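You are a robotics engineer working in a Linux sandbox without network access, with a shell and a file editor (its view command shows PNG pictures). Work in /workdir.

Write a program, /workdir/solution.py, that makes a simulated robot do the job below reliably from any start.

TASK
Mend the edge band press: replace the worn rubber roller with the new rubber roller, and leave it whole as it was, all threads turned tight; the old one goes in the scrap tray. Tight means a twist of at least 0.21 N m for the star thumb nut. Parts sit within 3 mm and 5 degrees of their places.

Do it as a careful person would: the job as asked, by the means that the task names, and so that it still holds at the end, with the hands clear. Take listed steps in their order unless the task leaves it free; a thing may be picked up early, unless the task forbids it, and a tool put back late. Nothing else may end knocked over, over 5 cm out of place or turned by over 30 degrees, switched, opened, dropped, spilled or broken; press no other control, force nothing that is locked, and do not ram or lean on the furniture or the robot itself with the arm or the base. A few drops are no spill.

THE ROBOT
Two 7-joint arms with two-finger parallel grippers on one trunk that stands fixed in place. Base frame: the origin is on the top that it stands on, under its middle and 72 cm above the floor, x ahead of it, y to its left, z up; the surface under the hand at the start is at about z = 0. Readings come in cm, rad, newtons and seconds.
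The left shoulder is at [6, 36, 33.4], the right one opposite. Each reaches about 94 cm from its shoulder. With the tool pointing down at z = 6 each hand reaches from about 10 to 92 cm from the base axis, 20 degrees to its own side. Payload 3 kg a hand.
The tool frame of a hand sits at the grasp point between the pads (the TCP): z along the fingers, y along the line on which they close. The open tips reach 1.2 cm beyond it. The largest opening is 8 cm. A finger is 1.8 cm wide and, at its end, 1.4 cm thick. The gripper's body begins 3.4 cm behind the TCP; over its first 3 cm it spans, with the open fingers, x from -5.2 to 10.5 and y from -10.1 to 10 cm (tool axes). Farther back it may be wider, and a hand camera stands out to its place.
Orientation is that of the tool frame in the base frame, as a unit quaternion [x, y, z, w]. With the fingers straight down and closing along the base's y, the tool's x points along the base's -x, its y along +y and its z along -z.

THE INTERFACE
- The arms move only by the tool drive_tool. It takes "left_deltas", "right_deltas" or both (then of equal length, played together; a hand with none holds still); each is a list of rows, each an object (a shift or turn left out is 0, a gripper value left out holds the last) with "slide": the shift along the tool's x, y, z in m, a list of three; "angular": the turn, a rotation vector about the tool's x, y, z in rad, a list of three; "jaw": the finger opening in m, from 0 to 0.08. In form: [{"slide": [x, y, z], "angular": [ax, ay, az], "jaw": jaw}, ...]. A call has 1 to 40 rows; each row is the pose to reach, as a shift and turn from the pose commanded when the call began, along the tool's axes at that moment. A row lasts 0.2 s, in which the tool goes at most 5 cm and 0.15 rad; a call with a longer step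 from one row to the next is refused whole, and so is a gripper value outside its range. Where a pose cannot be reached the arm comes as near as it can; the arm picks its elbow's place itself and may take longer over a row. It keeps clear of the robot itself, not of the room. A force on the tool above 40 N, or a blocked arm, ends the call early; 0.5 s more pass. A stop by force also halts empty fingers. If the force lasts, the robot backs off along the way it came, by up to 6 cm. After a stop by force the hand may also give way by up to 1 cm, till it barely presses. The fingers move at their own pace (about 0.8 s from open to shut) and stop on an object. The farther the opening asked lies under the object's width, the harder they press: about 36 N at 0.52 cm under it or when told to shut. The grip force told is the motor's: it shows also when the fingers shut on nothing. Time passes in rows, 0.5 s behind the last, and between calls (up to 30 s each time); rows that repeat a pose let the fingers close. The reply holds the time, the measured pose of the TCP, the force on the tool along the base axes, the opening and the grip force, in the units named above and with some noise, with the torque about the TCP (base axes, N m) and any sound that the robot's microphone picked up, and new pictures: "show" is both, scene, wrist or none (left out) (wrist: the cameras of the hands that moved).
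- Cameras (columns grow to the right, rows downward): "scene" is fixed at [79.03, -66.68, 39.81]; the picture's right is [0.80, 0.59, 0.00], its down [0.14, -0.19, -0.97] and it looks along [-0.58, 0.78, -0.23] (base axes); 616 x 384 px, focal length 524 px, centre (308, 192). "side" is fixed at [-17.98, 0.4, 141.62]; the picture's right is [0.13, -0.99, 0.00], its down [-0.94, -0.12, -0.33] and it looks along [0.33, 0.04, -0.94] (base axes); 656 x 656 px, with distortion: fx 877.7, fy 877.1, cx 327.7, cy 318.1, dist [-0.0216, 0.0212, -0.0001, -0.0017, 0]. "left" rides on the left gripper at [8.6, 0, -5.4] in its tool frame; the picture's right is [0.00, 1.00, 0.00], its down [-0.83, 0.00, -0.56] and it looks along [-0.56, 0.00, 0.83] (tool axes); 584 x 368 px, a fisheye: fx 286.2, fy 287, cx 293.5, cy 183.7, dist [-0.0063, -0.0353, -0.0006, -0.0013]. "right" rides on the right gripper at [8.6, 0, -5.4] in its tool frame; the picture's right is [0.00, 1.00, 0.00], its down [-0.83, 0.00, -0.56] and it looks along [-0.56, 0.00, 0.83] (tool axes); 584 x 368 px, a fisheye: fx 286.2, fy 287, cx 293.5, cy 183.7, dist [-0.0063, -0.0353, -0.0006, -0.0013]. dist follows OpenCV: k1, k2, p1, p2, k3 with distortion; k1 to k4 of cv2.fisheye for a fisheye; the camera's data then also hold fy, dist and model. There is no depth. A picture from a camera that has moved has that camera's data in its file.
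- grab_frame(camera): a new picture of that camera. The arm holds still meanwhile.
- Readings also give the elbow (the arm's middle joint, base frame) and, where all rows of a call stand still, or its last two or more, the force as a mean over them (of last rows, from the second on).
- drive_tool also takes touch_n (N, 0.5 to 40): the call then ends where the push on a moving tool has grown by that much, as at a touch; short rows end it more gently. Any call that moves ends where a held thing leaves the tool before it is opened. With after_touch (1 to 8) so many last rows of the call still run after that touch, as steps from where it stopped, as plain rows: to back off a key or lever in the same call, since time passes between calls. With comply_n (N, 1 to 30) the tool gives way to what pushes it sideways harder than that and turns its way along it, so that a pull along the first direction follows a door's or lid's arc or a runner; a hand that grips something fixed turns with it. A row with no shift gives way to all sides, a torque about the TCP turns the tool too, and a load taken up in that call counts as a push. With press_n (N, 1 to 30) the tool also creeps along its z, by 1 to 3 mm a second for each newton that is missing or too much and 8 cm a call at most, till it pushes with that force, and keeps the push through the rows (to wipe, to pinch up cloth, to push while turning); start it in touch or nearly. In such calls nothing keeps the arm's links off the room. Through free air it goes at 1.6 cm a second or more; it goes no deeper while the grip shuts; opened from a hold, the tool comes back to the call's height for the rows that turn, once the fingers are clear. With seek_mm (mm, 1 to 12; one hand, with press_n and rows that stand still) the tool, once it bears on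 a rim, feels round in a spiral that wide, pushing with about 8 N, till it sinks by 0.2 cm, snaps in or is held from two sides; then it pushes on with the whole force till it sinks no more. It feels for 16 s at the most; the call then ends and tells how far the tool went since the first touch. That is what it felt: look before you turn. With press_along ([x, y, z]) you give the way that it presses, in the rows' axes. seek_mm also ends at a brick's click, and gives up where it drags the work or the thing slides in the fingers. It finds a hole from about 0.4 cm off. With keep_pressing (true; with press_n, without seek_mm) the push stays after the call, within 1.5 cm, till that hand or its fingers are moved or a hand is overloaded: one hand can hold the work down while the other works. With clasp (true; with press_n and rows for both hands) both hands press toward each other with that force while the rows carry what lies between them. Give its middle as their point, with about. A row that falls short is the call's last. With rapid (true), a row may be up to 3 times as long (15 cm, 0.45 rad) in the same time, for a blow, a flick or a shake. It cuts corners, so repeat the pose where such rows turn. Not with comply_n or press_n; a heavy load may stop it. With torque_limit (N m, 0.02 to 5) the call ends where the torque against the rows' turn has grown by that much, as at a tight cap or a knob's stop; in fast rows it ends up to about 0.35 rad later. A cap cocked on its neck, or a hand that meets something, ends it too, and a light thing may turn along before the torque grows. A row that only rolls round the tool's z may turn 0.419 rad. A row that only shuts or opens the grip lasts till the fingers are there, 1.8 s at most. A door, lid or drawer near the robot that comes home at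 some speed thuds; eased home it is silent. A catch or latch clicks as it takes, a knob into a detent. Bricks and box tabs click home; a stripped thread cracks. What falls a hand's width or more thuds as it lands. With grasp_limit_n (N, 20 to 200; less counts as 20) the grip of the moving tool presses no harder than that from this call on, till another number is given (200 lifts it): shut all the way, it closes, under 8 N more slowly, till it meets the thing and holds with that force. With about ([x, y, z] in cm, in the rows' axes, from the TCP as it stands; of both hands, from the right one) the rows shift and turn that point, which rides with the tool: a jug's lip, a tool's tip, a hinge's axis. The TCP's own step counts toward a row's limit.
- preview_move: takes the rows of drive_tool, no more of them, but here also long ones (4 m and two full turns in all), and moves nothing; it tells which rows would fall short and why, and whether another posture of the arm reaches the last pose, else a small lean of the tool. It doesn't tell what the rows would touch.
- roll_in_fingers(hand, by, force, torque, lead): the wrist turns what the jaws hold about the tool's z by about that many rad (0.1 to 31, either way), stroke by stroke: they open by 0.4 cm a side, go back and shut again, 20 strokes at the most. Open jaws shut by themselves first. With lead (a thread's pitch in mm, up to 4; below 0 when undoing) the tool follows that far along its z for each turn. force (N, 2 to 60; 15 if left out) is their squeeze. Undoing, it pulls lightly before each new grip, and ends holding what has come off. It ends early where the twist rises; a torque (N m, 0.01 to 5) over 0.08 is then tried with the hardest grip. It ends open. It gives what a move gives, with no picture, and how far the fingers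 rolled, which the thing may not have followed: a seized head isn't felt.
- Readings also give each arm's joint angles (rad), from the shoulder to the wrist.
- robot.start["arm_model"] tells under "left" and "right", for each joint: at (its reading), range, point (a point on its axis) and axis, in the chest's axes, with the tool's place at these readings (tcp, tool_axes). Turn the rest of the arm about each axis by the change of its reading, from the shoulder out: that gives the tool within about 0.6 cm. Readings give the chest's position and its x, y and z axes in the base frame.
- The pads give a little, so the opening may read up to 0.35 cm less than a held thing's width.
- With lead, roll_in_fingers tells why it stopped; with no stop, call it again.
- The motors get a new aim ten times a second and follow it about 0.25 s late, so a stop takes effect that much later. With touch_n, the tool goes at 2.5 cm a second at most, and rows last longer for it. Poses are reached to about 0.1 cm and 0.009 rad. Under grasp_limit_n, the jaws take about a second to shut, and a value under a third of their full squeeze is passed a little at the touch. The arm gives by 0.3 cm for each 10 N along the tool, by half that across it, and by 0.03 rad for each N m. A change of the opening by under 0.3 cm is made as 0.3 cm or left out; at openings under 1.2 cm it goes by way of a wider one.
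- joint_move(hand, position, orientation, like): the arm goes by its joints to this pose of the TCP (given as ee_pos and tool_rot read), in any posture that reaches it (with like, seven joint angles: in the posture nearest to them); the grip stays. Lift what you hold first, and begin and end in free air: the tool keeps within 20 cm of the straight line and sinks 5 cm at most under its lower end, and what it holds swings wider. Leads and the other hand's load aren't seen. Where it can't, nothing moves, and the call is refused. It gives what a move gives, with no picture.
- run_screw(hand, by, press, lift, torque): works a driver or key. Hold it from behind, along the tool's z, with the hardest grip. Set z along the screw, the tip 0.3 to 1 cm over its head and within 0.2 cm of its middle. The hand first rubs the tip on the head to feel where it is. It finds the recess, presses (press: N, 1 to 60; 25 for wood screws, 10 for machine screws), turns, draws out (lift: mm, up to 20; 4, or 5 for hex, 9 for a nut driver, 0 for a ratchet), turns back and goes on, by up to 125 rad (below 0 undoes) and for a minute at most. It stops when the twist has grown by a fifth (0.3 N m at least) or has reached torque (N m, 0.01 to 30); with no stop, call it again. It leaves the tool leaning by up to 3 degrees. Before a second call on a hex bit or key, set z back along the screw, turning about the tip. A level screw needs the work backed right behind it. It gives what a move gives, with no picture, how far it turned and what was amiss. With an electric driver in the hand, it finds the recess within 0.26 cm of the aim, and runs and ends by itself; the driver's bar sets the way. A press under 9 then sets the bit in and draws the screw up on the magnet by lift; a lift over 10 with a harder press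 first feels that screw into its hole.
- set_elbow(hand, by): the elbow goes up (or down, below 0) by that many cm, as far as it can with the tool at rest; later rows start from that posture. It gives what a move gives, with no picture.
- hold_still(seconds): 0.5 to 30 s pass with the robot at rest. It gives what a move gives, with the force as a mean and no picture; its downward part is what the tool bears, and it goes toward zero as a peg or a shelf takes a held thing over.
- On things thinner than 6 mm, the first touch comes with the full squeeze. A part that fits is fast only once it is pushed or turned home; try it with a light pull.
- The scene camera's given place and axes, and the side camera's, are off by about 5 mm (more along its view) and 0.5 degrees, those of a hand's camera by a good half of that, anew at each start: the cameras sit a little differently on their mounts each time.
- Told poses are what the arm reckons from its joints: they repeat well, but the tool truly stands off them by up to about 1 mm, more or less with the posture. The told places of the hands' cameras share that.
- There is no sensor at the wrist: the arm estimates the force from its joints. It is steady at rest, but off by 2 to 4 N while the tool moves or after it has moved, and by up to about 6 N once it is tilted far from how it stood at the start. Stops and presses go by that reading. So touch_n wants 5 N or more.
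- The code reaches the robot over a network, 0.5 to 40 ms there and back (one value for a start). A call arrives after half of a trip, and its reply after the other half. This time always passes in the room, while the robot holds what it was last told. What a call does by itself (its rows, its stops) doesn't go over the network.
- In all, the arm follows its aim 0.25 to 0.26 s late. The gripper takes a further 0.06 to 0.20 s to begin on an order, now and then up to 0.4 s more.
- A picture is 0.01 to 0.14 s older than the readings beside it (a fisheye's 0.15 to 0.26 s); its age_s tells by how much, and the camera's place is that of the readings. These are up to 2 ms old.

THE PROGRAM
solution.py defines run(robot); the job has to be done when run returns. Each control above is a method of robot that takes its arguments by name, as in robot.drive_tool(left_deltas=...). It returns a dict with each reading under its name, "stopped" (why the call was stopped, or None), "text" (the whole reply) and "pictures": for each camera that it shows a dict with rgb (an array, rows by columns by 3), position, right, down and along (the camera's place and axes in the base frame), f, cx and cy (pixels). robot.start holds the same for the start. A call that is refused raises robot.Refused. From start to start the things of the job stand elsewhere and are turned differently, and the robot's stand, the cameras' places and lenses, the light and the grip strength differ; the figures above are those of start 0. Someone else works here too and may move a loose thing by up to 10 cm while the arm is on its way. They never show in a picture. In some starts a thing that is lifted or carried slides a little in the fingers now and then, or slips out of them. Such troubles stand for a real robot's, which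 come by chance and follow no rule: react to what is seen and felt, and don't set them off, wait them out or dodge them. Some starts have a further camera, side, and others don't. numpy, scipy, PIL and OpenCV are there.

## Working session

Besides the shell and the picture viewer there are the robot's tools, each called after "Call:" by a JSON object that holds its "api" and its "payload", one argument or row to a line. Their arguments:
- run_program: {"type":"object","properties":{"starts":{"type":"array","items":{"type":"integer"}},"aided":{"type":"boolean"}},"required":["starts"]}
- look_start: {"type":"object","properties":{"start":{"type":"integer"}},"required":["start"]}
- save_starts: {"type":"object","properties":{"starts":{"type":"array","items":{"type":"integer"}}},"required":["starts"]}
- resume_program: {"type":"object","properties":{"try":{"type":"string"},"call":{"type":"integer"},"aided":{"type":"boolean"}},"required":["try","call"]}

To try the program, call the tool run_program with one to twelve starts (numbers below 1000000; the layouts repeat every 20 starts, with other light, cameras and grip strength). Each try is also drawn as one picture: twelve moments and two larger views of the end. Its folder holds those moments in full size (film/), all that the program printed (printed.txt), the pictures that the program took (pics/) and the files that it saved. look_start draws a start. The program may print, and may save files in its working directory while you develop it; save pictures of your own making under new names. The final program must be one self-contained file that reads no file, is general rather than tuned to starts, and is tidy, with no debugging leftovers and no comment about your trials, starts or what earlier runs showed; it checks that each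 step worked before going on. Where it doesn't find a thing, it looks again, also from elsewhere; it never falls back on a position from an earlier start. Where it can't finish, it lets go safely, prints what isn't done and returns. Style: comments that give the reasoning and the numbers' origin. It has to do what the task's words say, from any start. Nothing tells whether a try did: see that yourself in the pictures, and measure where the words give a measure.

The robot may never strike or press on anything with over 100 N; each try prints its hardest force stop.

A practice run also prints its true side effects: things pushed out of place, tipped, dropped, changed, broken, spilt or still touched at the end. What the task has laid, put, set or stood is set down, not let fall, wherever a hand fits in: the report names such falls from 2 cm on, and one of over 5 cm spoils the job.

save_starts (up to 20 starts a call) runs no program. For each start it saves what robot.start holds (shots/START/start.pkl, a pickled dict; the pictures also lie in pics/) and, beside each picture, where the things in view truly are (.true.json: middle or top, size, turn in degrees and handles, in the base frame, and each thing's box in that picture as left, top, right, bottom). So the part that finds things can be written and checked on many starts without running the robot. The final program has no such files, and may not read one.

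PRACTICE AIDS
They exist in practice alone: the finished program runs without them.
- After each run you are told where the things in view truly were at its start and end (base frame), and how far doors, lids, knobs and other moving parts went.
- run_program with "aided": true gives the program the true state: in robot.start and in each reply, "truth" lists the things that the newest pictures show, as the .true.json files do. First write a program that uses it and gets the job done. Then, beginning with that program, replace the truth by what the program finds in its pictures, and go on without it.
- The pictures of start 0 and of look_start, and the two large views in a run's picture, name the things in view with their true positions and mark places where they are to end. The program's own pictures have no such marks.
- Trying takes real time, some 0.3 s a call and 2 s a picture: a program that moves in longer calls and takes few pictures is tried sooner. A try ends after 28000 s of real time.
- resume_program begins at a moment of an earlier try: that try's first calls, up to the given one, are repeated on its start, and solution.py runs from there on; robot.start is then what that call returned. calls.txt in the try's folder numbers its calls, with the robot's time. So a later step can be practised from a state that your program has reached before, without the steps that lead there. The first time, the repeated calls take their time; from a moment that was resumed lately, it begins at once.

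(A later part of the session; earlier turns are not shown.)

Call:
{"api": "run_program", "payload": {
  "starts": [124,125,126,127,128,129,130,131,132,133],
  "aided": false
}}

```text
start 124: the program ran to its end; ended at 1255 s after 692 calls; force stops 0; side effects: none; picture: runs/045_start124/film.png
truly, at the start (base frame, cm): steel roller middle [27.9, 13.0, 6.8], turned -90.0 degrees; steel roller middle [27.9, 3.0, 6.8], turned -90.0 degrees; new rubber roller middle [32.5, -12.5, 3.8], turned -171.0 degrees; brass collar middle [27.9, 8.0, 8.8], turned -90.0 degrees; roller yoke middle [27.9, 8.0, 9.8], turned -90.0 degrees; spacer sleeve middle [27.9, 17.8, 11.1], turned -90.0 degrees; spacer sleeve middle [27.9, -1.8, 11.1], turned -90.0 degrees; finger guard middle [27.9, 8.0, 12.3], turned -90.0 degrees; star thumb nut middle [27.9, 17.8, 13.6], turned -90.0 degrees; star thumb nut middle [27.9, -1.8, 13.6], turned -90.0 degrees; worn rubber roller middle [27.9, 8.0, 6.2], turned -90.0 degrees; scrap top [28.9, -24.0, 2.2], turned -90.0 degrees; hinge leaflet middle [64.4, -14.5, 13.3], turned -90.0 degrees; press leaflet middle [64.4, 30.5, 13.3], turned -90.0 degrees; lid middle [81.0, 6.0, 23.6], turned 70.0 degrees; scrap tray middle [28.9, -24.0, 3.6], turned -90.0 degrees
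truly, at the end (base frame, cm): steel roller middle [27.9, 13.0, 6.8], turned -90.0 degrees; steel roller middle [27.9, 3.0, 6.8], turned -90.0 degrees; new rubber roller middle [27.9, 8.0, 6.2], turned -151.0 degrees; brass collar middle [28.0, 8.1, 8.8], turned -2.0 degrees; roller yoke middle [28.0, 8.0, 9.8], turned -90.0 degrees; spacer sleeve middle [28.0, 17.8, 11.1], turned -99.0 degrees; spacer sleeve middle [27.9, -1.8, 11.1], turned -77.0 degrees; finger guard middle [28.0, 8.1, 12.3], turned -90.0 degrees; star thumb nut middle [27.9, 17.8, 13.6], turned -77.0 degrees; star thumb nut middle [27.9, -1.8, 13.6], turned -4.0 degrees; worn rubber roller middle [29.3, -24.3, 4.2], turned 65.0 degrees; scrap top [29.0, -24.0, 2.2], turned -90.0 degrees
Trying again, as the brass collar slipped out of the fingers.
Trying again, as the worn roller slipped out of the fingers.
The press is mended, and the worn roller is in the scrap tray.

start 125: the program ran to its end; ended at 1194 s after 634 calls; force stops 0; side effects: none; picture: runs/045_start125/film.png
truly, at the start (base frame, cm): steel roller middle [27.9, 18.0, 6.8], turned -90.0 degrees; steel roller middle [27.9, 8.0, 6.8], turned -90.0 degrees; new rubber roller middle [20.7, -8.2, 3.8], turned -132.0 degrees; brass collar middle [27.9, 13.0, 8.8], turned -90.0 degrees; roller yoke middle [27.9, 13.0, 9.8], turned -90.0 degrees; finger guard middle [27.9, 13.0, 12.3], turned -90.0 degrees; star thumb nut middle [27.9, 22.8, 13.6], turned -90.0 degrees; star thumb nut middle [27.9, 3.2, 13.6], turned -90.0 degrees; worn rubber roller middle [27.9, 13.0, 6.2], turned -90.0 degrees; scrap top [28.9, -19.0, 2.2], turned -90.0 degrees; lid middle [81.0, 11.0, 23.6], turned 70.0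 degrees; hinge leaflet middle [64.4, -9.5, 13.3], turned -90.0 degrees; press leaflet middle [64.4, 35.5, 13.3], turned -90.0 degrees; white spirit bottle middle [81.0, 11.0, 12.2], turned 70.0 degrees; rough pine batten middle [86.0, -23.2, 1.4], turned 90.0 degrees; clamp screw middle [98.4, -9.5, 7.9], turned to 0.0 degrees (shut 0.0, open 1080.0)
truly, at the end (base frame, cm): steel roller middle [27.8, 18.0, 6.8], turned -90.0 degrees; steel roller middle [27.8, 8.0, 6.8], turned -90.0 degrees; new rubber roller middle [27.8, 13.0, 6.2], turned -112.0 degrees; roller yoke middle [27.8, 12.9, 9.8], turned -90.0 degrees; spacer sleeve middle [27.8, 3.1, 11.1], turned -51.0 degrees; finger guard middle [27.7, 12.9, 12.3], turned -90.0 degrees; star thumb nut middle [27.8, 22.8, 13.6], turned 136.0 degrees; star thumb nut middle [27.8, 3.2, 13.6], turned -107.0 degrees; worn rubber roller middle [29.0, -18.9, 4.2], turned -109.0 degrees; scrap top [28.9, -19.1, 2.2], turned -90.0 degrees
truly, parts that move: clamp screw turns from 0 (shut) to 1080 (open) degrees: 0 at the start, 0 to 0 on the way, 0 at the end; clamp pad slides from 0 (shut) to 9 (open) mm: 0 at the start, 0 to 0 on the way, 0 at the end
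Trying again, as something is in the way of the fingers at the worn roller.
The press is mended, and the worn roller is in the scrap tray.

start 126: the program ran to its end; ended at 1038 s after 533 calls; force stops 0; side effects: none; picture: runs/045_start126/film.png
truly, at the start (base frame, cm): steel roller middle [22.9, 23.0, 6.8], turned -90.0 degrees; steel roller middle [22.9, 13.0, 6.8], turned -90.0 degrees; new rubber roller middle [15.1, 1.4, 3.8], turned 167.0 degrees; brass collar middle [22.9, 18.0, 8.8], turned -90.0 degrees; roller yoke middle [22.9, 18.0, 9.8], turned -90.0 degrees; spacer sleeve middle [22.9, 8.2, 11.1], turned -90.0 degrees; finger guard middle [22.9, 18.0, 12.3], turned -90.0 degrees; star thumb nut middle [22.9, 27.8, 13.6], turned -90.0 degrees; star thumb nut middle [22.9, 8.2, 13.6], turned -90.0 degrees; worn rubber roller middle [22.9, 18.0, 6.2], turned -90.0 degrees; scrap top [27.2, -7.4, 2.2], turned 51.0 degrees; hinge leaflet middle [59.4, -4.5, 13.3], turned -90.0 degrees; lid middle [76.0, 16.0, 23.6], turned 70.0 degrees; white spirit bottle middle [76.0, 16.0, 12.2], turned 70.0 degrees; press leaflet middle [59.4, 40.5, 13.3], turned -90.0 degrees; scrap tray middle [27.2, -7.4, 3.6], turned 51.0 degrees
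truly, at the end (base frame, cm): steel roller middle [22.9, 23.0, 6.8], turned -90.0 degrees; steel roller middle [22.9, 13.0, 6.8], turned -90.0 degrees; new rubber roller middle [22.9, 18.0, 6.2], turned 177.0 degrees; brass collar middle [23.0, 18.0, 8.8], turned -40.0 degrees; roller yoke middle [22.9, 18.0, 9.8], turned -90.0 degrees; spacer sleeve middle [22.9, 8.3, 11.1], turned -50.0 degrees; finger guard middle [23.0, 18.1, 12.3], turned -90.0 degrees; star thumb nut middle [22.9, 27.8, 13.6], turned -114.0 degrees; star thumb nut middle [22.9, 8.2, 13.6], turned 24.0 degrees; worn rubber roller middle [27.2, -7.2, 4.2], turned 140.0 degrees; scrap top [27.2, -7.4, 2.2], turned 51.0 degrees; lid middle [76.0, 16.0, 23.6], turned 70.0 degrees
The press is mended, and the worn roller is in the scrap tray.

start 127: the program ran to its end; ended at 1195 s after 633 calls; force stops 0; side effects: none; picture: runs/045_start127/film.png
truly, at the start (base frame, cm): steel roller middle [27.9, 8.0, 6.8], turned -90.0 degrees; steel roller middle [27.9, -2.0, 6.8], turned -90.0 degrees; new rubber roller middle [15.2, -18.4, 2.2], turned 94.0 degrees; brass collar middle [27.9, 3.0, 8.8], turned -90.0 degrees; roller yoke middle [27.9, 3.0, 9.8], turned -90.0 degrees; spacer sleeve middle [27.9, 12.8, 11.1], turned -90.0 degrees; spacer sleeve middle [27.9, -6.8, 11.1], turned -90.0 degrees; finger guard middle [27.9, 3.0, 12.3], turned -90.0 degrees; star thumb nut middle [27.9, 12.8, 13.6], turned -90.0 degrees; star thumb nut middle [27.9, -6.8, 13.6], turned -90.0 degrees; worn rubber roller middle [27.9, 3.0, 6.2], turned -90.0 degrees; scrap top [29.9, -21.3, 2.2], turned 6.0 degrees; lid middle [81.0, 1.0, 23.6], turned 70.0 degrees; press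 leaflet middle [64.4, 25.5, 13.3], turned -90.0 degrees; hinge leaflet middle [64.4, -19.5, 13.3], turned -90.0 degrees; white spirit bottle middle [81.0, 1.0, 12.2], turned 70.0 degrees
truly, at the end (base frame, cm): steel roller middle [27.9, 8.0, 6.8], turned -90.0 degrees; steel roller middle [27.9, -2.0, 6.8], turned -90.0 degrees; new rubber roller middle [27.8, 3.0, 6.2], turned -113.0 degrees; brass collar middle [27.9, 3.0, 8.8], turned -89.0 degrees; roller yoke middle [27.8, 3.0, 9.8], turned -90.0 degrees; spacer sleeve middle [27.9, 12.8, 11.1], turned 80.0 degrees; spacer sleeve middle [27.8, -6.8, 11.1], turned -109.0 degrees; finger guard middle [27.9, 3.0, 12.3], turned -91.0 degrees; star thumb nut middle [27.9, 12.8, 13.6], turned -28.0 degrees; star thumb nut middle [27.8, -6.8, 13.6], turned -104.0 degrees; worn rubber roller middle [29.9, -21.8, 4.2], turned -101.0 degrees; scrap top [29.9, -21.4, 2.2], turned 6.0 degrees
The press is mended, and the worn roller is in the scrap tray.

start 128: the program ran to its end; ended at 1185 s after 637 calls; force stops 0; side effects: none; picture: runs/045_start128/film.png
truly, at the start (base frame, cm): steel roller middle [27.9, 18.0, 6.8], turned -90.0 degrees; steel roller middle [27.9, 8.0, 6.8], turned -90.0 degrees; new rubber roller middle [26.1, -8.3, 3.8], turned -45.0 degrees; brass collar middle [27.9, 13.0, 8.8], turned -90.0 degrees; roller yoke middle [27.9, 13.0, 9.8], turned -90.0 degrees; spacer sleeve middle [27.9, 22.8, 11.1], turned -90.0 degrees; spacer sleeve middle [27.9, 3.2, 11.1], turned -90.0 degrees; finger guard middle [27.9, 13.0, 12.3], turned -90.0 degrees; star thumb nut middle [27.9, 22.8, 13.6], turned -90.0 degrees; star thumb nut middle [27.9, 3.2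, 13.6], turned -90.0 degrees; worn rubber roller middle [27.9, 13.0, 6.2], turned -90.0 degrees; scrap top [28.9, -19.0, 2.2], turned -90.0 degrees; press leaflet middle [64.4, 35.5, 13.3], turned -90.0 degrees; lid middle [81.0, 11.0, 23.6], turned 70.0 degrees; hinge leaflet middle [64.4, -9.5, 13.3], turned -90.0 degrees; press job board middle [36.9, 13.0, 1.9], turned -90.0 degrees
truly, at the end (base frame, cm): steel roller middle [27.9, 18.0, 6.8], turned -90.0 degrees; steel roller middle [27.9, 8.0, 6.8], turned -90.0 degrees; new rubber roller middle [28.0, 13.0, 6.2], turned -35.0 degrees; brass collar middle [28.0, 13.0, 8.8], turned -76.0 degrees; roller yoke middle [28.0, 13.0, 9.8], turned -90.0 degrees; spacer sleeve middle [27.9, 22.8, 11.1], turned -89.0 degrees; spacer sleeve middle [28.0, 3.2, 11.1], turned -81.0 degrees; finger guard middle [28.0, 13.1, 12.3], turned -90.0 degrees; star thumb nut middle [27.9, 22.8, 13.6], turned -57.0 degrees; star thumb nut middle [27.9, 3.2, 13.6], turned -3.0 degrees; worn rubber roller middle [29.3, -18.9, 4.2], turned -80.0 degrees; scrap top [28.9, -19.0, 2.2], turned -90.0 degrees
Trying again, as the finger guard slipped out of the fingers.
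The press is mended, and the worn roller is in the scrap tray.

start 129: the program ran to its end; ended at 1246 s after 670 calls; force stops 0; side effects: none; picture: runs/045_start129/film.png
truly, at the start (base frame, cm): steel roller middle [22.9, 23.0, 6.8], turned -90.0 degrees; steel roller middle [22.9, 13.0, 6.8], turned -90.0 degrees; new rubber roller middle [27.5, -2.9, 3.8], turned -19.0 degrees; brass collar middle [22.9, 18.0, 8.8], turned -90.0 degrees; roller yoke middle [22.9, 18.0, 9.8], turned -90.0 degrees; spacer sleeve middle [22.9, 27.8, 11.1], turned -90.0 degrees; spacer sleeve middle [22.9, 8.2, 11.1], turned -90.0 degrees; finger guard middle [22.9, 18.0, 12.3], turned -90.0 degrees; star thumb nut middle [22.9, 27.8, 13.6], turned -90.0 degrees; star thumb nut middle [22.9, 8.2, 13.6], turned -90.0 degrees; worn rubber roller middle [22.9, 18.0, 6.2], turned -90.0 degrees; scrap top [23.9, -14.0, 2.2], turned -90.0 degrees; lid middle [76.0, 16.0, 23.6], turned 70.0 degrees; hinge leaflet middle [59.4, -4.5, 13.3], turned -90.0 degrees; white spirit bottle middle [76.0, 16.0, 12.2], turned 70.0 degrees; clamp screw middle [93.4, -4.5, 7.9], turned to 0.0 degrees (shut 0.0, open 1080.0)
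truly, at the end (base frame, cm): steel roller middle [22.9, 23.0, 6.8], turned -90.0 degrees; steel roller middle [22.9, 13.0, 6.8], turned -90.0 degrees; new rubber roller middle [22.9, 18.0, 6.2], turned 2.0 degrees; brass collar middle [22.8, 17.9, 8.8], turned -141.0 degrees; roller yoke middle [22.8, 17.9, 9.8], turned -90.0 degrees; spacer sleeve middle [22.9, 27.8, 11.1], turned -89.0 degrees; spacer sleeve middle [22.8, 8.1, 11.1], turned -90.0 degrees; finger guard middle [22.8, 18.0, 12.3], turned -90.0 degrees; star thumb nut middle [22.9, 27.8, 13.6], turned -152.0 degrees; star thumb nut middle [22.8, 8.2, 13.6], turned -105.0 degrees; worn rubber roller middle [24.0, -13.9, 4.2], turned -120.0 degrees; scrap top [23.9, -14.0, 2.2], turned -90.0 degrees; lid middle [76.0, 16.0, 23.6], turned 70.0 degrees
truly, parts that move: clamp screw turns from 0 (shut) to 1080 (open) degrees: 0 at the start, 0 to 0 on the way, 0 at the end
Trying again, as the brass collar slipped out of the fingers.
The press is mended, and the worn roller is in the scrap tray.

start 130: the program ran to its end; ended at 1239 s after 666 calls; force stops 1, the hardest at 40 N; side effects: none; picture: runs/045_start130/film.png
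truly, at the start (base frame, cm): steel roller middle [27.9, 18.0, 6.8], turned -90.0 degrees; steel roller middle [27.9, 8.0, 6.8], turned -90.0 degrees; new rubber roller middle [22.8, -9.0, 3.8], turned -108.0 degrees; brass collar middle [27.9, 13.0, 8.8], turned -90.0 degrees; roller yoke middle [27.9, 13.0, 9.8], turned -90.0 degrees; spacer sleeve middle [27.9, 22.8, 11.1], turned -90.0 degrees; spacer sleeve middle [27.9, 3.2, 11.1], turned -90.0 degrees; finger guard middle [27.9, 13.0, 12.3], turned -90.0 degrees; star thumb nut middle [27.9, 22.8, 13.6], turned -90.0 degrees; star thumb nut middle [27.9, 3.2, 13.6], turned -90.0 degrees; worn rubber roller middle [27.9, 13.0, 6.2], turned -90.0 degrees; scrap top [28.9, -19.0, 2.2], turned -90.0 degrees; hinge leaflet middle [64.4, -9.5, 13.3], turned -90.0 degrees; lid middle [81.0, 11.0, 23.6], turned 70.0 degrees; press leaflet middle [64.4, 35.5, 13.3], turned -90.0 degrees; scrap tray middle [28.9, -19.0, 3.6], turned -90.0 degrees
truly, at the end (base frame, cm): steel roller middle [27.8, 17.9, 6.8], turned -90.0 degrees; steel roller middle [27.8, 7.9, 6.8], turned -90.0 degrees; new rubber roller middle [27.8, 12.9, 6.2], turned -88.0 degrees; brass collar middle [27.8, 13.0, 8.8], turned 106.0 degrees; roller yoke middle [27.8, 13.0, 9.8], turned -90.0 degrees; spacer sleeve middle [27.8, 22.8, 11.1], turned -61.0 degrees; spacer sleeve middle [27.8, 3.1, 11.1], turned -90.0 degrees; finger guard middle [47.7, 13.1, 2.1], turned -90.0 degrees; star thumb nut middle [27.8, 22.7, 13.6], turned -113.0 degrees; star thumb nut middle [27.9, 3.1, 13.6], turned -72.0 degrees; worn rubber roller middle [29.0, -18.9, 4.2], turned -81.0 degrees; scrap top [28.9, -19.1, 2.2], turned -90.0 degrees
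Trying again, as the finger guard slipped out of the fingers.
Stopped, as the finger guard is not in its place.  Not done: work inspected.

start 131: the program ran to its end; ended at 1114 s after 581 calls; force stops 0; side effects: none; picture: runs/045_start131/film.png
truly, at the start (base frame, cm): steel roller middle [27.9, 18.0, 6.8], turned -90.0 degrees; steel roller middle [27.9, 8.0, 6.8], turned -90.0 degrees; new rubber roller middle [29.9, -4.7, 3.8], turned -95.0 degrees; brass collar middle [27.9, 13.0, 8.8], turned -90.0 degrees; roller yoke middle [27.9, 13.0, 9.8], turned -90.0 degrees; spacer sleeve middle [27.9, 22.8, 11.1], turned -90.0 degrees; spacer sleeve middle [27.9, 3.2, 11.1], turned -90.0 degrees; finger guard middle [27.9, 13.0, 12.3], turned -90.0 degrees; star thumb nut middle [27.9, 22.8, 13.6], turned -90.0 degrees; star thumb nut middle [27.9, 3.2, 13.6], turned -90.0 degrees; worn rubber roller middle [27.9, 13.0, 6.2], turned -90.0 degrees; scrap top [28.9, -19.0, 2.2], turned -90.0 degrees; hinge leaflet middle [64.4, -9.5, 13.3], turned -90.0 degrees; press leaflet middle [64.4, 35.5, 13.3], turned -90.0 degrees; lid middle [81.0, 11.0, 23.6], turned 70.0 degrees; scrap tray middle [28.9, -19.0, 3.6], turned -90.0 degrees
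truly, at the end (base frame, cm): steel roller middle [27.9, 17.9, 6.8], turned -90.0 degrees; steel roller middle [27.9, 7.9, 6.8], turned -90.0 degrees; new rubber roller middle [27.9, 12.9, 6.2], turned -76.0 degrees; brass collar middle [27.9, 12.9, 8.8], turned -89.0 degrees; roller yoke middle [27.9, 13.0, 9.8], turned -90.0 degrees; spacer sleeve middle [27.9, 22.8, 11.1], turned -120.0 degrees; spacer sleeve middle [27.8, 3.1, 11.1], turned -20.0 degrees; finger guard middle [27.9, 13.0, 12.3], turned -90.0 degrees; star thumb nut middle [27.9, 22.7, 13.6], turned 28.0 degrees; star thumb nut middle [27.9, 3.1, 13.6], turned -105.0 degrees; worn rubber roller middle [29.2, -19.2, 4.2], turned -110.0 degrees; scrap top [28.9, -19.1, 2.2], turned -90.0 degrees
The press is mended, and the worn roller is in the scrap tray.

start 132: the program ran to its end; ended at 1180 s after 639 calls; force stops 0; side effects: none; picture: runs/045_start132/film.png
truly, at the start (base frame, cm): steel roller middle [27.9, 18.0, 6.8], turned -90.0 degrees; steel roller middle [27.9, 8.0, 6.8], turned -90.0 degrees; new rubber roller middle [33.3, -4.7, 3.8], turned 143.0 degrees; brass collar middle [27.9, 13.0, 8.8], turned -90.0 degrees; roller yoke middle [27.9, 13.0, 9.8], turned -90.0 degrees; finger guard middle [27.9, 13.0, 12.3], turned -90.0 degrees; star thumb nut middle [27.9, 22.8, 13.6], turned -90.0 degrees; star thumb nut middle [27.9, 3.2, 13.6], turned -90.0 degrees; worn rubber roller middle [27.9, 13.0, 6.2], turned -90.0 degrees; scrap top [28.9, -19.0, 2.2], turned -90.0 degrees; press leaflet middle [64.4, 35.5, 13.3], turned -90.0 degrees; hinge leaflet middle [64.4, -9.5, 13.3], turned -90.0 degrees; lid middle [81.0, 11.0, 23.6], turned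 70.0 degrees; press job board middle [36.9, 13.0, 1.9], turned -90.0 degrees; scrap tray middle [28.9, -19.0, 3.6], turned -90.0 degrees; press base middle [27.4, 13.0, 7.8], turned -90.0 degrees
truly, at the end (base frame, cm): steel roller middle [27.9, 18.0, 6.8], turned -90.0 degrees; steel roller middle [27.8, 8.0, 6.8], turned -90.0 degrees; new rubber roller middle [27.8, 12.9, 6.2], turned 123.0 degrees; roller yoke middle [27.8, 12.9, 9.8], turned -90.0 degrees; spacer sleeve middle [27.8, 3.1, 11.1], turned -121.0 degrees; finger guard middle [27.8, 13.0, 12.3], turned -90.0 degrees; star thumb nut middle [27.9, 22.8, 13.6], turned -131.0 degrees; star thumb nut middle [27.8, 3.2, 13.6], turned -93.0 degrees; worn rubber roller middle [28.8, -19.0, 4.2], turned -91.0 degrees; scrap top [29.0, -19.0, 2.2], turned -90.0 degrees
Trying again, as the fingers did not close on the worn roller as they should.
The press is mended, and the worn roller is in the scrap tray.

start 133: the program ran to its end; ended at 1113 s after 598 calls; force stops 0; side effects: none; picture: runs/045_start133/film.png
truly, at the start (base frame, cm): steel roller middle [27.9, 28.0, 6.8], turned -90.0 degrees; steel roller middle [27.9, 18.0, 6.8], turned -90.0 degrees; new rubber roller middle [37.1, 18.8, 3.8], turned -66.0 degrees; brass collar middle [27.9, 23.0, 8.8], turned -90.0 degrees; roller yoke middle [27.9, 23.0, 9.8], turned -90.0 degrees; spacer sleeve middle [27.9, 32.8, 11.1], turned -90.0 degrees; spacer sleeve middle [27.9, 13.2, 11.1], turned -90.0 degrees; finger guard middle [27.9, 23.0, 12.3], turned -90.0 degrees; star thumb nut middle [27.9, 32.8, 13.6], turned -90.0 degrees; star thumb nut middle [27.9, 13.2, 13.6], turned -90.0 degrees; worn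 rubber roller middle [27.9, 23.0, 6.2], turned -90.0 degrees; scrap top [28.9, -9.0, 2.2], turned -90.0 degrees; hinge leaflet middle [64.4, 0.5, 13.3], turned -90.0 degrees; press leaflet middle [64.4, 45.5, 13.3], turned -90.0 degrees; scrap tray middle [28.9, -9.0, 3.6], turned -90.0 degrees; lid middle [81.0, 21.0, 23.6], turned 70.0 degrees
truly, at the end (base frame, cm): steel roller middle [27.9, 28.0, 6.8], turned -90.0 degrees; steel roller middle [27.9, 18.0, 6.8], turned -90.0 degrees; new rubber roller middle [28.0, 23.0, 6.2], turned -46.0 degrees; brass collar middle [28.0, 23.0, 8.8], turned -40.0 degrees; roller yoke middle [28.0, 23.0, 9.8], turned -90.0 degrees; spacer sleeve middle [28.0, 32.8, 11.1], turned -90.0 degrees; spacer sleeve middle [27.9, 13.1, 11.1], turned -59.0 degrees; finger guard middle [28.0, 23.0, 12.3], turned -90.0 degrees; star thumb nut middle [27.9, 32.8, 13.6], turned -42.0 degrees; star thumb nut middle [27.9, 13.2, 13.6], turned -124.0 degrees; worn rubber roller middle [29.0, -8.9, 4.2], turned -121.0 degrees; scrap top [28.9, -9.0, 2.2], turned -90.0 degrees; lid middle [81.0, 21.0, 23.6], turned 70.0 degrees
Trying again, as the fingers did not close on the finger guard as they should.
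The press is mended, and the worn roller is in the scrap tray.
```

View /workdir/runs/045_start130/film.png

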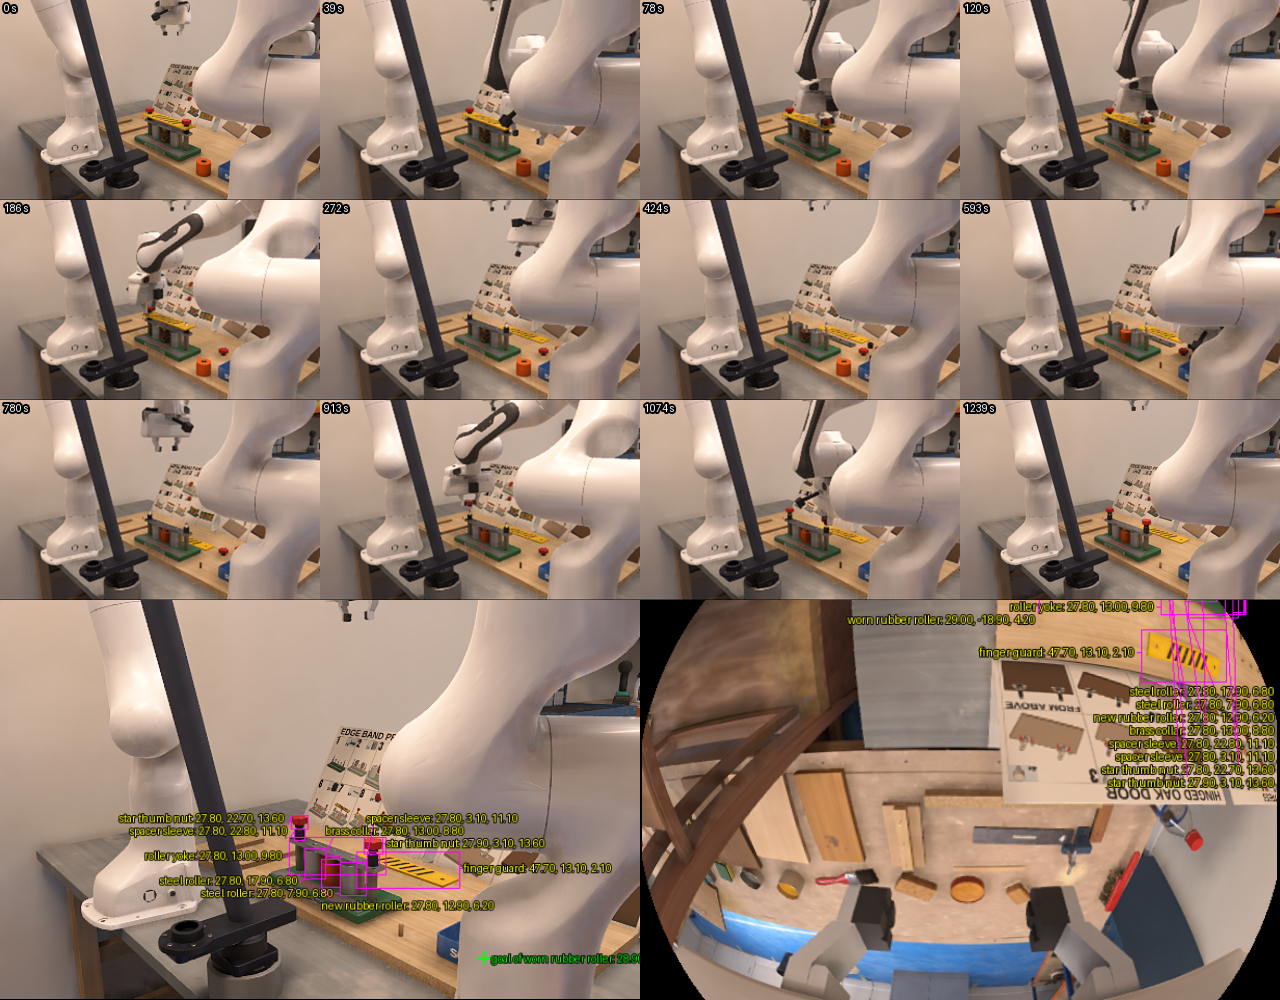

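```bash
cd /workdir && cp solution.py dev/final_045.py && ls runs/045_start130 runs/045_start130/pics | head -150 | tr '\n' ' '; echo; head -5 runs/045_start130/calls.txt | cut -c1-300; cat src/e_job.py
```

```text
runs/045_start130: calls.txt film film.png pics printed.txt solution.py  runs/045_start130/pics: 000_left.json 000_left.png 000_right.json 000_right.png 000_scene.json 000_scene.png 000_side.json 000_side.png 011_right.json 011_right.png 016_right.json 016_right.png 021_right.json 021_right.png 025_right.json 025_right.png 030_right.json 030_right.png 034_right.json 034_right.png 039_right.json 039_right.png 044_right.json 044_right.png 048_right.json 048_right.png 053_right.json 053_right.png 096_right.json 096_right.png 136_right.json 136_right.png 157_right.json 157_right.png 178_right.json 178_right.png 198_right.json 198_right.png 219_right.json 219_right.png 240_right.json 240_right.png 252_left.json 252_left.png 256_left.json 256_left.png 290_left.json 290_left.png 301_right.json 301_right.png 327_left.json 327_left.png 331_left.json 331_left.png 342_right.json 342_right.png 346_right.json 346_right.png 350_right.json 350_right.png 369_right.json 369_right.png 373_right.json 373_right.png 377_right.json 377_right.png 398_right.json 398_right.png 402_right.json 402_right.png 406_right.json 406_right.png 433_right.json 433_right.png 437_right.json 437_right.png 441_right.json 441_right.png 462_right.json 462_right.png 466_right.json 466_right.png 470_right.json 470_right.png 490_right.json 490_right.png 494_right.json 494_right.png 498_right.json 498_right.png 517_right.json 517_right.png 521_right.json 521_right.png 525_right.json 525_right.png 529_right.json 529_right.png 533_right.json 533_right.png 546_right.json 546_right.png 551_right.json 551_right.png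 555_right.json 555_right.png 574_right.json 574_right.png 597_right.json 597_right.png 601_right.json 601_right.png 605_right.json 605_right.png 639_right.json 639_right.png 643_right.json 643_right.png 647_right.json 647_right.png 679_right.json 679_right.png 690_left.json 690_left.png 694_left.json 694_left.png 704_right.json 704_right.png 708_right.json 708_right.png 712_right.json 712_right.png 717_right.json 717_right.png 
1 0.1 s preview_move
2 1.5 s drive_tool
3 1.6 s preview_move
4 3.3 s drive_tool
5 5.0 s joint_move
# ----------------------------------------------------------------- the job

STROKE = 4.7  # rad; as much as the wrist can turn in one go
# The job asks for 0.21 N m.  The torque reading is off by up to 0.1 N m, and the fingers
# slip on the star at about 0.5 N m.
TIGHT = 0.33
BERTH = 2.6  # of bare board round a part that is laid by: an open finger, and 0.45 to spare
TRIES = 10  # of a step; one fall may use up several, as a part is stood up in stages


class Job(Workplace):

    def __init__(self, robot):
        super().__init__(robot)
        # The grasps of this step: those that were made, and those that the arm found no way to.
        self.tried, self.barred = [], []

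    # -- taking a part and putting it down

    def fits(self, arm, width, pos, rot, terrain, room, rough=False):
        """Whether the open hand has room at a pose: (cost, height to add, opening), or None.

        It may go up to room higher.  A wide opening and a wide berth are preferred, and a
        wider opening still for a part whose place is known only roughly.
        """
        if not arm.reaches(pos, rot):
            return None
        choices = [(3.0, 1.2)] * rough + [(1.5, 1.2), (1.4, 0.8), (1.2, 0.4), (0.8, 0.2)]
        for rank, (extra, margin) in enumerate(choices):
            opening = min(width + extra, 8.0)
            lack = max(0, 0.06 - terrain.clearance(pos + hand_cloud(opening) @ rot.T, margin))
            if lack <= room:
                return rank + 2 * lack, lack, opening
        return None

    def grasps(self, arm, part, terrain=None):
        """The poses at which an arm can take a part, the best first: (position, turn, opening)."""
        terrain, options = terrain or self.terrain(part), []
        rough = arm is self.left or part.state == 'askew'
        for cost, pos, rot, room in part.holds():
            fit = self.fits(arm, part.span(rot), pos, rot, terrain, room, rough)
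            if fit and not count_like(self.barred, pos, rot, 3, 0.15):
                cost += fit[0] + abs(arm.swing(pos, rot)) / 360
                # What did not work before is likely to fail in the same way again.
                cost += 2 * count_like(self.tried, pos, rot, 1.5, 0.5)
                if part.state == 'level' and part.seen_from is not None:
                    # A look tells less well how far off a part is than how far aside, so
                    # let the fingers, which centre it, close along the line of sight.
                    cost += abs(np.cos(np.radians(heading(rot) - part.seen_from)))
                options.append((cost, pos + fit[1] * UP, rot, fit[2]))
        return [option[1:] for option in sorted(options, key=lambda option: option[0])]

    def approach(self, arm, part, grasps):
        """Bring the open fingers down round a part, by the first grasp that the arm can follow."""
        terrain = self.terrain()
        self.use(arm)
        for pos, rot, opening in grasps[:60]:
            if opening != arm.opening:
                arm.set_jaws(opening)
            if arm.travel(pos, rot, terrain):
                break
            self.barred.append((pos, rot))
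        else:
            raise Mishap(f'the {arm.side} hand cannot get at the {part.name}')
        self.tried.append((pos, rot))
        # A stop takes effect 0.25 s late, so the hand slows down as the fingertips near the board.
        if not arm.feel_twice(pos + 0.6 * UP, rot, 0.5):
            arm.feel(pos + 0.3 * UP, rot)
            arm.feel_twice(pos, rot, 0.15)
        if arm.pos[2] > pos[2] + 0.25:
            raise Mishap(f'something is in the way of the fingers at the {part.name}')

    def grip(self, arm, part):
        """Close on a part; 0.8 under its width the fingers press with their full force."""
        width = part.span(arm.rot)
        arm.set_jaws(max(width - 0.8, 0))
        if not arm.grips() or arm.read('finger_gap') > width + 0.5:
            part.state = 'askew'
            raise Mishap(f'the fingers did not close on the {part.name} as they should')

    def hold(self, arm, part, pose):
        """Note that the part, at this pose, is now in the hand; the fingers have centred it."""
        offset = (pose.pos - arm.pos) @ arm.rot * (1, 0, 1)
        rot = arm.rot.T @ pose.rot
        if not part.round:
            # They have also squared it up.
            side = np.sign(rot[1, 0]) * np.array([0.0, 1.0, 0.0])
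            up = rot[:, 2] * (1, 0, 1) / length(rot[::2, 2])
            rot = np.c_[side, np.cross(up, side), up]
        arm.load, arm.part = part.at(offset, rot), part
        arm.load.width = pose.span(arm.rot)
        part.state = 'unknown'

    def lift_clear(self, arm):
        """Raise the held part straight up off its pegs or from between its neighbours."""
        # A tilted long part wedges on its pegs, the more so the harder it is pulled.  It comes
        # free when its low end is raised.
        pose = arm.carried()
        slope = 0 if pose.round else np.arcsin(pose.rot[2, 1])
        if abs(slope) > 0.03:
            arm.feel(arm.pos + abs(slope) * pose.half[1] * UP, spin(-slope * pose.rot[:, 0]) @ arm.rot)
        rise = -self.terrain().clearance(arm.carried().cloud(), 0.4)
        height, rot = arm.pos[2] + max(rise, 0) + SLIDE + arm.droop, arm.rot
        if not arm.feel_to(height, step=0.45):
            return
        # It may have tilted in the fingers; which way, trying shows.
        for tilt in () if pose.round else (6, -6, 9, -9):
            arm.feel(arm.pos - 0.1 * UP)
            arm.feel(arm.pos + 0.8 * UP, rot @ turn('y', tilt), 0.15)
            if not arm.feel_to(height):
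                return
        # A bore that rubs on its pin takes a firmer pull than a touch.
        if arm.feel_to(height, step=0.2, force=2 * arm.TOUCH):
            raise Mishap(f'the {arm.part.name} sticks')

    def pick(self, arm, part):
        """Take a part whose pose is known, and lift it clear."""
        if part in self.nuts and part.state == 'seated':
            self.unscrew(part)
        else:
            self.approach(arm, part, self.grasps(self.use(arm), part))
            self.grip(arm, part)
            self.hold(arm, part, part)
        self.lift_clear(arm)

    def release(self, arm, opening, pose, state):
        """Open the fingers, note where the part is, and draw the hand up out of the way."""
        arm.part.put(pose, state)
        arm.let_go(opening)
        self.withdraw(arm)

    def withdraw(self, arm):
        """Raise the hand till it is as clear of everything as a route needs it to be."""
        hand = arm.pos + hand_cloud(arm.opening) @ arm.rot.T
        rise = 1.5 - self.terrain().clearance(hand, 1.8)
        if rise > 0:
            arm.follow([(arm.pos + rise * UP, arm.rot)], 1.5)

    def turns_for(self, arm, choosy):
        """The turns of the hand in which it may put down what it holds, with their costs."""
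        load = arm.load
        if not load.round:
            return [(0, self.press.rot @ turn('z', flip) @ load.rot.T) for flip in (0, 180)]
        tilts = load.rightings(load.rot[:, 2])
        # What the hand holds straight goes down straight.
        spread = 0 if tilts[0][1] == 0 else 1.5
        return [(cost, down(yaw, tilt)) for cost, tilt in tilts for yaw in range(0, 360, 10)
                if cost <= tilts[0][0] + spread or not choosy]

    def placings(self, arm, middle, terrain, choosy=True):
        """Poses of the hand that bring the held part's middle there, the best first.

        Each is (how tight the fit is, position, turn, opening).
        """
        options = []
        for cost, rot in self.turns_for(arm, choosy):
            pos = middle - rot @ arm.load.pos
            if arm.load.round and abs(arm.carried(pos, rot).rot[2, 2]) < 0.99:
                pos[2] -= terrain.clearance(arm.carried(pos, rot).cloud())
            # Where the fingertips reach lower than the part, it slides the last 3 mm itself.
            fit = self.fits(arm, arm.load.width, pos, rot, terrain, 0.4)
            if fit:
                cost += fit[0] + abs(arm.swing(pos, rot)) / 360
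                options.append((cost, fit[0], pos + fit[1] * UP, rot, fit[2]))
        return [option[1:] for option in sorted(options, key=lambda option: option[0])]

    def set_down(self, arm, pos, rot, opening, terrain):
        """Carry the part to a pose, lower it till it rests, and let go.  False if there is no way."""
        if not arm.travel(pos, rot, terrain):
            return False
        highest = pos[2] + SLIDE + arm.droop  # at which the part may touch down
        if arm.pos[2] > highest + 0.5:
            arm.follow([(np.r_[pos[:2], highest + 0.2], rot)], 1.2)
        arm.land(pos[2])
        if arm.pos[2] > highest:
            raise Mishap(f'something lies where the {arm.part.name} was to go')
        # What was askew when it was taken may have been misjudged.
        self.release(arm, opening, arm.carried().settled(terrain), 'askew' if arm.droop else 'level')
        return True

    def can_retake(self, pose, terrain):
        """Whether the right hand has room to take a part let go there in about the best way."""
        holds = pose.settled(terrain).holds()
        least = min(hold[0] for hold in holds)
        return any(self.fits(self.right, pose.width + 0.4, pos, rot, terrain, room)
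                   for cost, pos, rot, room in holds if cost < least + 1.5)

    def free_spots(self, part, terrain, gap):
        """Places with a gap of bare board round the part, the nearest to its own spot first."""
        x, y = np.meshgrid(np.arange(7, 24.0), np.arange(-38, 20.0))
        spots = np.c_[x.ravel(), y.ravel(), np.full(x.size, BOARD + part.half[2])]
        costs = np.hypot(*(spots[:, :2] - part.spot).T)
        if part.round:
            costs += 30 * (np.abs(spots[:, 1]) < 16)  # keep off the long parts' way
        # The tray may be out of the right hand's reach, so the left must get at the worn roller.
        arms = (self.right, self.left) if part is self.worn else (self.right,)
        for middle in self.press.world(spots[np.argsort(costs)]):
            footprint = part.at(middle, self.press.rot).cloud()
            if (all(arm.near(middle) for arm in arms) and terrain.height(footprint).min() > BOARD - 0.1
                    and terrain.height(footprint, gap).max() < BOARD + 0.1):
                yield middle

    def free_places(self, arm, terrain, choosy):
        """Placings on the board; choosy ones leave the part upright and easy to take again."""
        spots = self.free_spots(arm.part, terrain, BERTH if choosy else 1.2)
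        for middle in itertools.islice(spots, 150):
            for fit, pos, rot, opening in self.placings(arm, middle, terrain, choosy)[:12:3]:
                if not choosy or fit < 2.4 and self.can_retake(arm.carried(pos, rot), terrain):
                    yield pos, rot, opening

    def lay_by(self, arm):
        """Put the held part down on the board."""
        terrain = self.terrain()
        for choosy in (True, False):
            for placing in itertools.islice(self.free_places(arm, terrain, choosy), 16):
                if self.set_down(arm, *placing, terrain):
                    return
        raise Mishap(f'there is no free place for the {arm.part.name}')

    def clear_spot(self, part):
        """Move off what lies where a long part is to be laid by, as it hardly fits elsewhere.

        The hand is 20 wide, and there are only 24 between the press and the leaflets.
        """
        for other in self.things:
            if other.state in ('level', 'askew') and other is not self.tray:
                away = np.abs(self.press.local(other.cloud())[:, :2] - part.spot)
                # The fingers need room beside it; at its ends it can shift a little itself.
                if np.all(away < part.half[:2] + (BERTH, 1), axis=1).any():
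                    self.locate(other)
                    self.move_aside(other)

    def make_ready(self, part, arm):
        """See to it that the part stands level and well measured where this arm can take it."""
        for _ in range(5):
            if part.state != 'seated':
                self.locate(part)
            grasps = self.grasps(arm, part)
            if grasps and part.state != 'askew':
                pos, rot, _ = grasps[0]
                if abs(part.local(pos)[1]) < 0.5 and rot[2, 2] < -0.99:
                    return
            self.move_aside(part)
        raise Mishap(f'the {part.name} will not stand')

    def move_aside(self, part):
        """Take a part, however it lies, and lay it by as nearly upright as one go allows."""
        for _ in range(4):
            arm = self.arm_that_grips(part)
            if arm:
                self.pick(arm, part)
                self.lay_by(self.hand_over(arm) if part.overturned else arm)
                return
            self.make_room(part)
< truncated lines 261-267 >
...rst)) if self.grasps(arm, part, terrain)), None)

    def make_room(self, part):
        """For a part that has fallen close to other things: move it, or one of them, away."""
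        movable = [other for other in self.things if other.state in ('level', 'askew')
                   and other not in (part, self.tray) and self.arm_that_grips(other)]
        movable.sort(key=lambda other: length(other.pos - part.pos))
        in_the_way = [other for other in movable if self.arm_that_grips(part, other)]
        if not in_the_way and self.drag_out(part):
            return
        if not movable:
            raise Mishap(f'the {part.name} lies where the hand cannot get at it')
        other = (in_the_way or movable)[0]
        self.locate(other)
        self.move_aside(other)

    def ways_out(self, arm, part, terrain):
        """Shifts, the shortest first, that slide a part past all else to where it can be gripped."""
        cloud = part.cloud()
        bears = min(terrain.clearance(cloud), 0) - 0.3
        for distance, yaw in itertools.product(np.arange(1, 10, 0.7), range(0, 360, 45)):
            direction = turn('z', heading(part.rot) + yaw)[:, 0]
            # It may end a little short of the aim or beyond it.
            goals = (part.at(part.pos + (distance + off) * direction) for off in (-0.35, 0.35))
            if (terrain.clearance(swept(cloud, distance * direction)) > bears
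                    and all(self.grasps(arm, goal.settled(terrain), terrain) for goal in goals)):
                yield distance * direction

    def drag_out(self, part):
        """Slide or roll a part away under the shut fingers.  False if there is no way to.

        They grip it better than it grips the wood.  Told to go 3 mm lower than its top, the
        arm gives, and presses with about 10 N.
        """
        arm, terrain = self.use(self.arm_for(part.pos)), self.terrain(part)
        for shift, margin in itertools.product(self.ways_out(arm, part, terrain), (1.2, 0.6, 0.2)):
            # Near a long part's leading edge the fingers are farther from what it lies against.
            place = part.pos[:2] + shift[:2] / length(shift) * 0.7 * (not part.round) * part.rot[2, 2] ** 2
            top = np.r_[place, part.top(*place[:, None])]
            for tilt, yaw in itertools.product(TILTS, range(0, 360, 15)):
                rot = down(heading(part.rot) + yaw, tilt)
                pos = top - rot @ (-0.9 * np.sign(tilt), 0, FINGERTIP)  # the tips' lowest edge
                if (arm.reaches(pos, rot) and arm.reaches(pos + shift, rot)
                        and terrain.clearance(swept(pos + hand_cloud(0) @ rot.T, shift), margin) > 0.1):
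                    arm.set_jaws(0)
                    if arm.travel(pos, rot, self.terrain()):
                        arm.land(pos[2])
                        pos = arm.pos - 0.3 * UP
                        arm.follow([(pos, rot)], 0.5)
                        arm.feel(pos + shift, rot, 0.5, 2 * arm.TOUCH)
                        part.put(part.at(part.pos + shift), 'askew')
                        arm.feel(arm.pos + UP)
                        self.withdraw(arm)
                        return True
        return False

    def hand_over(self, giver):
        """Turn the held guard over by giving it to the other hand, which is returned.

        The hands meet face to face and grip 3 cm apart, as a finger is 1.8 wide.
        """
        taker, part, terrain = self.other(giver), giver.part, self.terrain()
        try:
            giver.face_other(terrain)
            taker.face_other(terrain)
            taker.set_jaws(8)
            giver.follow([((giver.facing + taker.facing) / 2, giver.rot)], 2.0)
            pose = giver.carried().flipped()
            gripped = pose.local(giver.pos)[1]
            pos = pose.world([0, gripped - np.copysign(3, gripped), part.grip - part.half[2]])
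            rot = min((pose.rot @ down(yaw) for yaw in (90, -90)), key=lambda option: option[2, 0])
            taker.follow([(pos - 5 * rot[:, 2], rot)], 2.0)
            if taker.feel_twice(pos, rot):
                raise Mishap('something is in the way between the hands')
            self.grip(taker, pose)
            self.hold(taker, part, pose)
            giver.let_go(8)
            part.overturned = False
        finally:
            for arm in sorted((giver, taker), key=lambda arm: bool(arm.load)):
                if not arm.load:
                    arm.set_jaws(8)
                arm.face_down()
                if not arm.load:
                    arm.park(terrain)
        return taker

    # -- the nuts

    def held_by_thread(self):
        """Pull lightly; if the nut does not come, let the pull off again."""
        arm = self.right
        start, rot = arm.pos, arm.rot
        held = arm.feel_to(start[2] + 0.9, start[2], step=0.15)
        if held:
            arm.follow([(start, rot)], 1.0)
        return held

    def unscrew(self, nut):
        """Turn the nut till a light pull finds it free; it is then in the hand."""
        arm = self.use(self.right)
        pos = nut.world([0, 0, nut.grip - nut.half[2] + ENGAGED * (nut.strokes == 0)])
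        loose = nut.width + 0.8
        wrists = arm.stroke_start(-STROKE) - np.arange(4)
        self.approach(arm, nut, [(pos, down(arm.yaw_at(pos, wrist)), loose + 0.5) for wrist in wrists])
        self.grip(arm, nut)
        advance = 0.0
        for _ in range(nut.STROKES + 6):
            if nut.strokes == 0:
                self.hold(arm, nut, nut.at(nut.pos + ENGAGED * UP))
                if not self.held_by_thread():
                    return
                arm.load, nut.state = None, 'seated'
            if arm.stroke(-STROKE, (loose, advance)) or not arm.grips():
                nut.state = 'askew'
                raise Mishap('the nut could not be turned')
            nut.strokes = max(nut.strokes - 1, 0)
            advance = -PITCH * STROKE / (2 * np.pi)
        raise Mishap('the nut does not come off')

    def screw_on(self, nut):
        """Start the held nut on its stud and run it down.  False if the thread did not take."""
        arm, terrain = self.right, self.terrain()
        middle = self.seat_of(nut).pos + ENGAGED * UP
        rot = down(arm.yaw_at(middle, arm.stroke_start(STROKE)))
        pos = middle - rot @ arm.load.pos
        self.lower_onto_pegs(pos, rot, terrain, 0.25)
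        # The fingers must not open before the thread holds the nut.
        for _ in range(2):
            arm.stroke(STROKE)
            if self.held_by_thread():
                break
            self.lift_clear(arm)
            self.lower_onto_pegs(pos, rot, terrain, -0.1)
        else:
            return False
        nut.put(self.seat_of(nut), 'seated')
        arm.load, nut.strokes = None, 1
        # Seven quick strokes make 5.2 turns, which ends about a turn short of the seat.
        while nut.strokes < 7:
            nut.strokes += 1
            if arm.stroke(STROKE, (nut.width + 0.8, PITCH * STROKE / (2 * np.pi)), torque_limit=0.45):
                break
        return True

    def tighten(self, nut):
        """Turn the nut in the fingers till the twist has risen to TIGHT twice running."""
        arm, turned, stops = self.right, nut.strokes * STROKE, 0
        nut.strokes = nut.STROKES
        for _ in range(7):
            stop = arm.call('roll_in_fingers', hand='right', by=8 if stops == 0 else 2, force=30,
                            lead=10 * PITCH, torque=TIGHT)
            turned += arm.reading['fingers rolled']
            stops = stops + 1 if 'twist' in stop else 0
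            if stops == 2:
                break
        arm.set_jaws(nut.width + 1.5)
        self.withdraw(arm)
        if stops < 2:
            raise Mishap('the nut does not come tight')
        # It must have run down nearly its whole thread, or something under it sits high.
        if turned / (2 * np.pi) * PITCH < ENGAGED - 0.2:
            raise Mishap('the nut came tight too early')

    # -- building up

    def lower_onto_pegs(self, pos, rot, terrain, slack):
        """Lower the held part to its seat.  False if it stays more than slack above that."""
        arm = self.right
        if not arm.travel(pos, rot, terrain):
            raise Mishap(f'the hand finds no way to the seat of the {arm.part.name}')
        for ledge in arm.load.ledges:
            arm.feel(pos + (ledge + 0.1) * UP, rot)
            arm.rock_down(pos + (ledge - 0.1) * UP, rot)
        arm.feel(np.r_[pos[:2], arm.pos[2] - 0.3], rot)
        arm.land(pos[2])
        for _ in range(4):
            if arm.pos[2] < pos[2] + slack:
                return True
            before = arm.pos[2]
            arm.seek()
            if arm.pos[2] > before - 0.15:
                break
        return arm.pos[2] < pos[2] + slack

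    def slip_on(self, part):
        """Put the held part on its pegs.  False if it will not go down."""
        arm, terrain = self.right, self.terrain()
        seat = self.seat_of(part)
        options = self.placings(arm, seat.pos, terrain)
        if not options:
            raise Mishap(f'there is no room for the hand at the seat of the {part.name}')
        _, pos, rot, opening = options[0]
        # The lowest place at which a part can catch leaves its middle 0.7 above its seat.
        if not self.lower_onto_pegs(pos, rot, terrain, 0.55):
            return False
        self.release(arm, opening, seat, 'seated')
        return True

    # -- the steps, each of which is tried again after a mishap

    def stand_new_roller(self):
        """This comes first, so that the press is not taken apart in vain."""
        self.make_ready(self.new, self.right)

    def take_off(self, part):
        self.take_stock()
        if part.state != 'seated':
            self.locate(part)
        elif not part.round:
            self.clear_spot(part)
        self.move_aside(part)

    def scrap(self, part):
        """Set the part down in the tray; done only when a look shows it there."""
        self.take_stock()
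        for _ in range(4):
            self.locate(self.tray)
            if part.state != 'seated':
                self.locate(part)
                if self.tray.contains(part):
                    return
            arm = self.arm_for(self.tray.pos)
            # Only the right camera is true enough for what sits on the press.
            ready = part.state == 'level' or part.state == 'seated' and arm is self.right
            if not (ready and self.grasps(arm, part)):
                self.move_aside(part)
                continue
            self.pick(arm, part)
            terrain = self.terrain()
            middle = np.r_[self.tray.pos[:2], terrain.height(self.tray.pos) + part.half[2]]
            options = self.placings(arm, middle, terrain)[:8]
            if not any(self.set_down(arm, *option[1:], terrain) for option in options):
                raise Mishap('the hand cannot get into the tray')
        raise Mishap('the worn roller is not in the tray')

    def put_on(self, part):
        self.take_stock()
        self.check_press()
        self.make_ready(part, self.right)
        self.pick(self.right, part)
        if not (self.screw_on(part) if part in self.nuts else self.slip_on(part)):
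            raise Mishap(f'the {part.name} did not go on')
        if part in self.nuts:
            self.tighten(part)

    def inspect(self):
        """A last look at what can still be seen: the guard, the nuts and the tray."""
        outer = (self.guard, *self.nuts)
        self.scrap(self.worn)
        self.take_stock(outer)
        for part in outer:
            if part.state != 'seated':
                raise Stuck(f'the {part.name} is not in its place')

    # -- mishaps

    def recover(self, mishap):
        """Get both hands empty and clear after a mishap."""
        for _ in range(4):
            try:
                for arm in (self.right, self.left):
                    if arm.load:
                        self.get_rid_of_load(arm)
                    elif isinstance(mishap, Slip) and mishap.arm is arm:
                        # It has fallen about straight down.
                        pose = mishap.last_seen
                        ground = self.terrain().height(pose.pos) + pose.half[2]
                        arm.part.put(pose.at(np.r_[pose.pos[:2], min(ground, pose.pos[2])]), 'askew')
                    if arm.part and arm.pos[2] < 30:
                        arm.set_jaws(max(arm.opening, arm.part.width + 1.2))
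                    self.withdraw(arm)
                return
            except Mishap as further:
                print(f'While recovering: {further}.')
                mishap = further

    def get_rid_of_load(self, arm):
        """Lay the held part by; failing that, lower it where it is till it rests."""
        try:
            arm.load.state = 'askew'  # it may have turned in the fingers
            self.lift_clear(arm)
            self.lay_by(arm)
        except Slip:
            raise
        except Mishap:
            if arm.load:
                arm.feel_to(FINGERTIP)
                self.release(arm, arm.load.width + 1.2, arm.carried(), 'askew')

    def persist(self, step, *arguments):
        """Do a step.  Each try begins by looking, so it takes up the work wherever that stands."""
        self.tried, self.barred = [], []
        for _ in range(TRIES):
            try:
                step(*arguments)
                return
            except (Mishap, ValueError) as mishap:  # a fit to a bad picture raises ValueError
                print(f'Trying again, as {mishap}.')
                self.recover(mishap)
        raise Stuck(f'a step failed {TRIES} times')

    def steps(self):
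        """What is to be done, in order: (what it achieves, the step, its part if any)."""
        above = self.stack[:-1]
        return [('things found', self.survey),
                ('new roller made ready', self.stand_new_roller),
                *((f'{part.name} taken off', self.take_off, part) for part in above),
                ('worn roller put in the scrap tray', self.scrap, self.worn),
                *((f'{part.name} put on', self.put_on, part) for part in (self.new, *above[::-1])),
                ('work inspected', self.inspect)]

    def clear_hands(self):
        for arm in (self.right, self.left):
            try:
                if arm.load:
                    self.get_rid_of_load(arm)
                self.withdraw(arm)
                arm.park(self.terrain())
            except Mishap as mishap:
                print(f'While clearing the hands: {mishap}.')


def run(robot):
    job = Job(robot)
    to_do = job.steps()
    try:
        while to_do:
            job.persist(*to_do[0][1:])
            to_do.pop(0)
        print('The press is mended, and the worn roller is in the scrap tray.')
    except Stuck as reason:
        print(f'Stopped, as {reason}.  Not done: {", ".join(step[0] for step in to_do)}.')
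    job.clear_hands()
```

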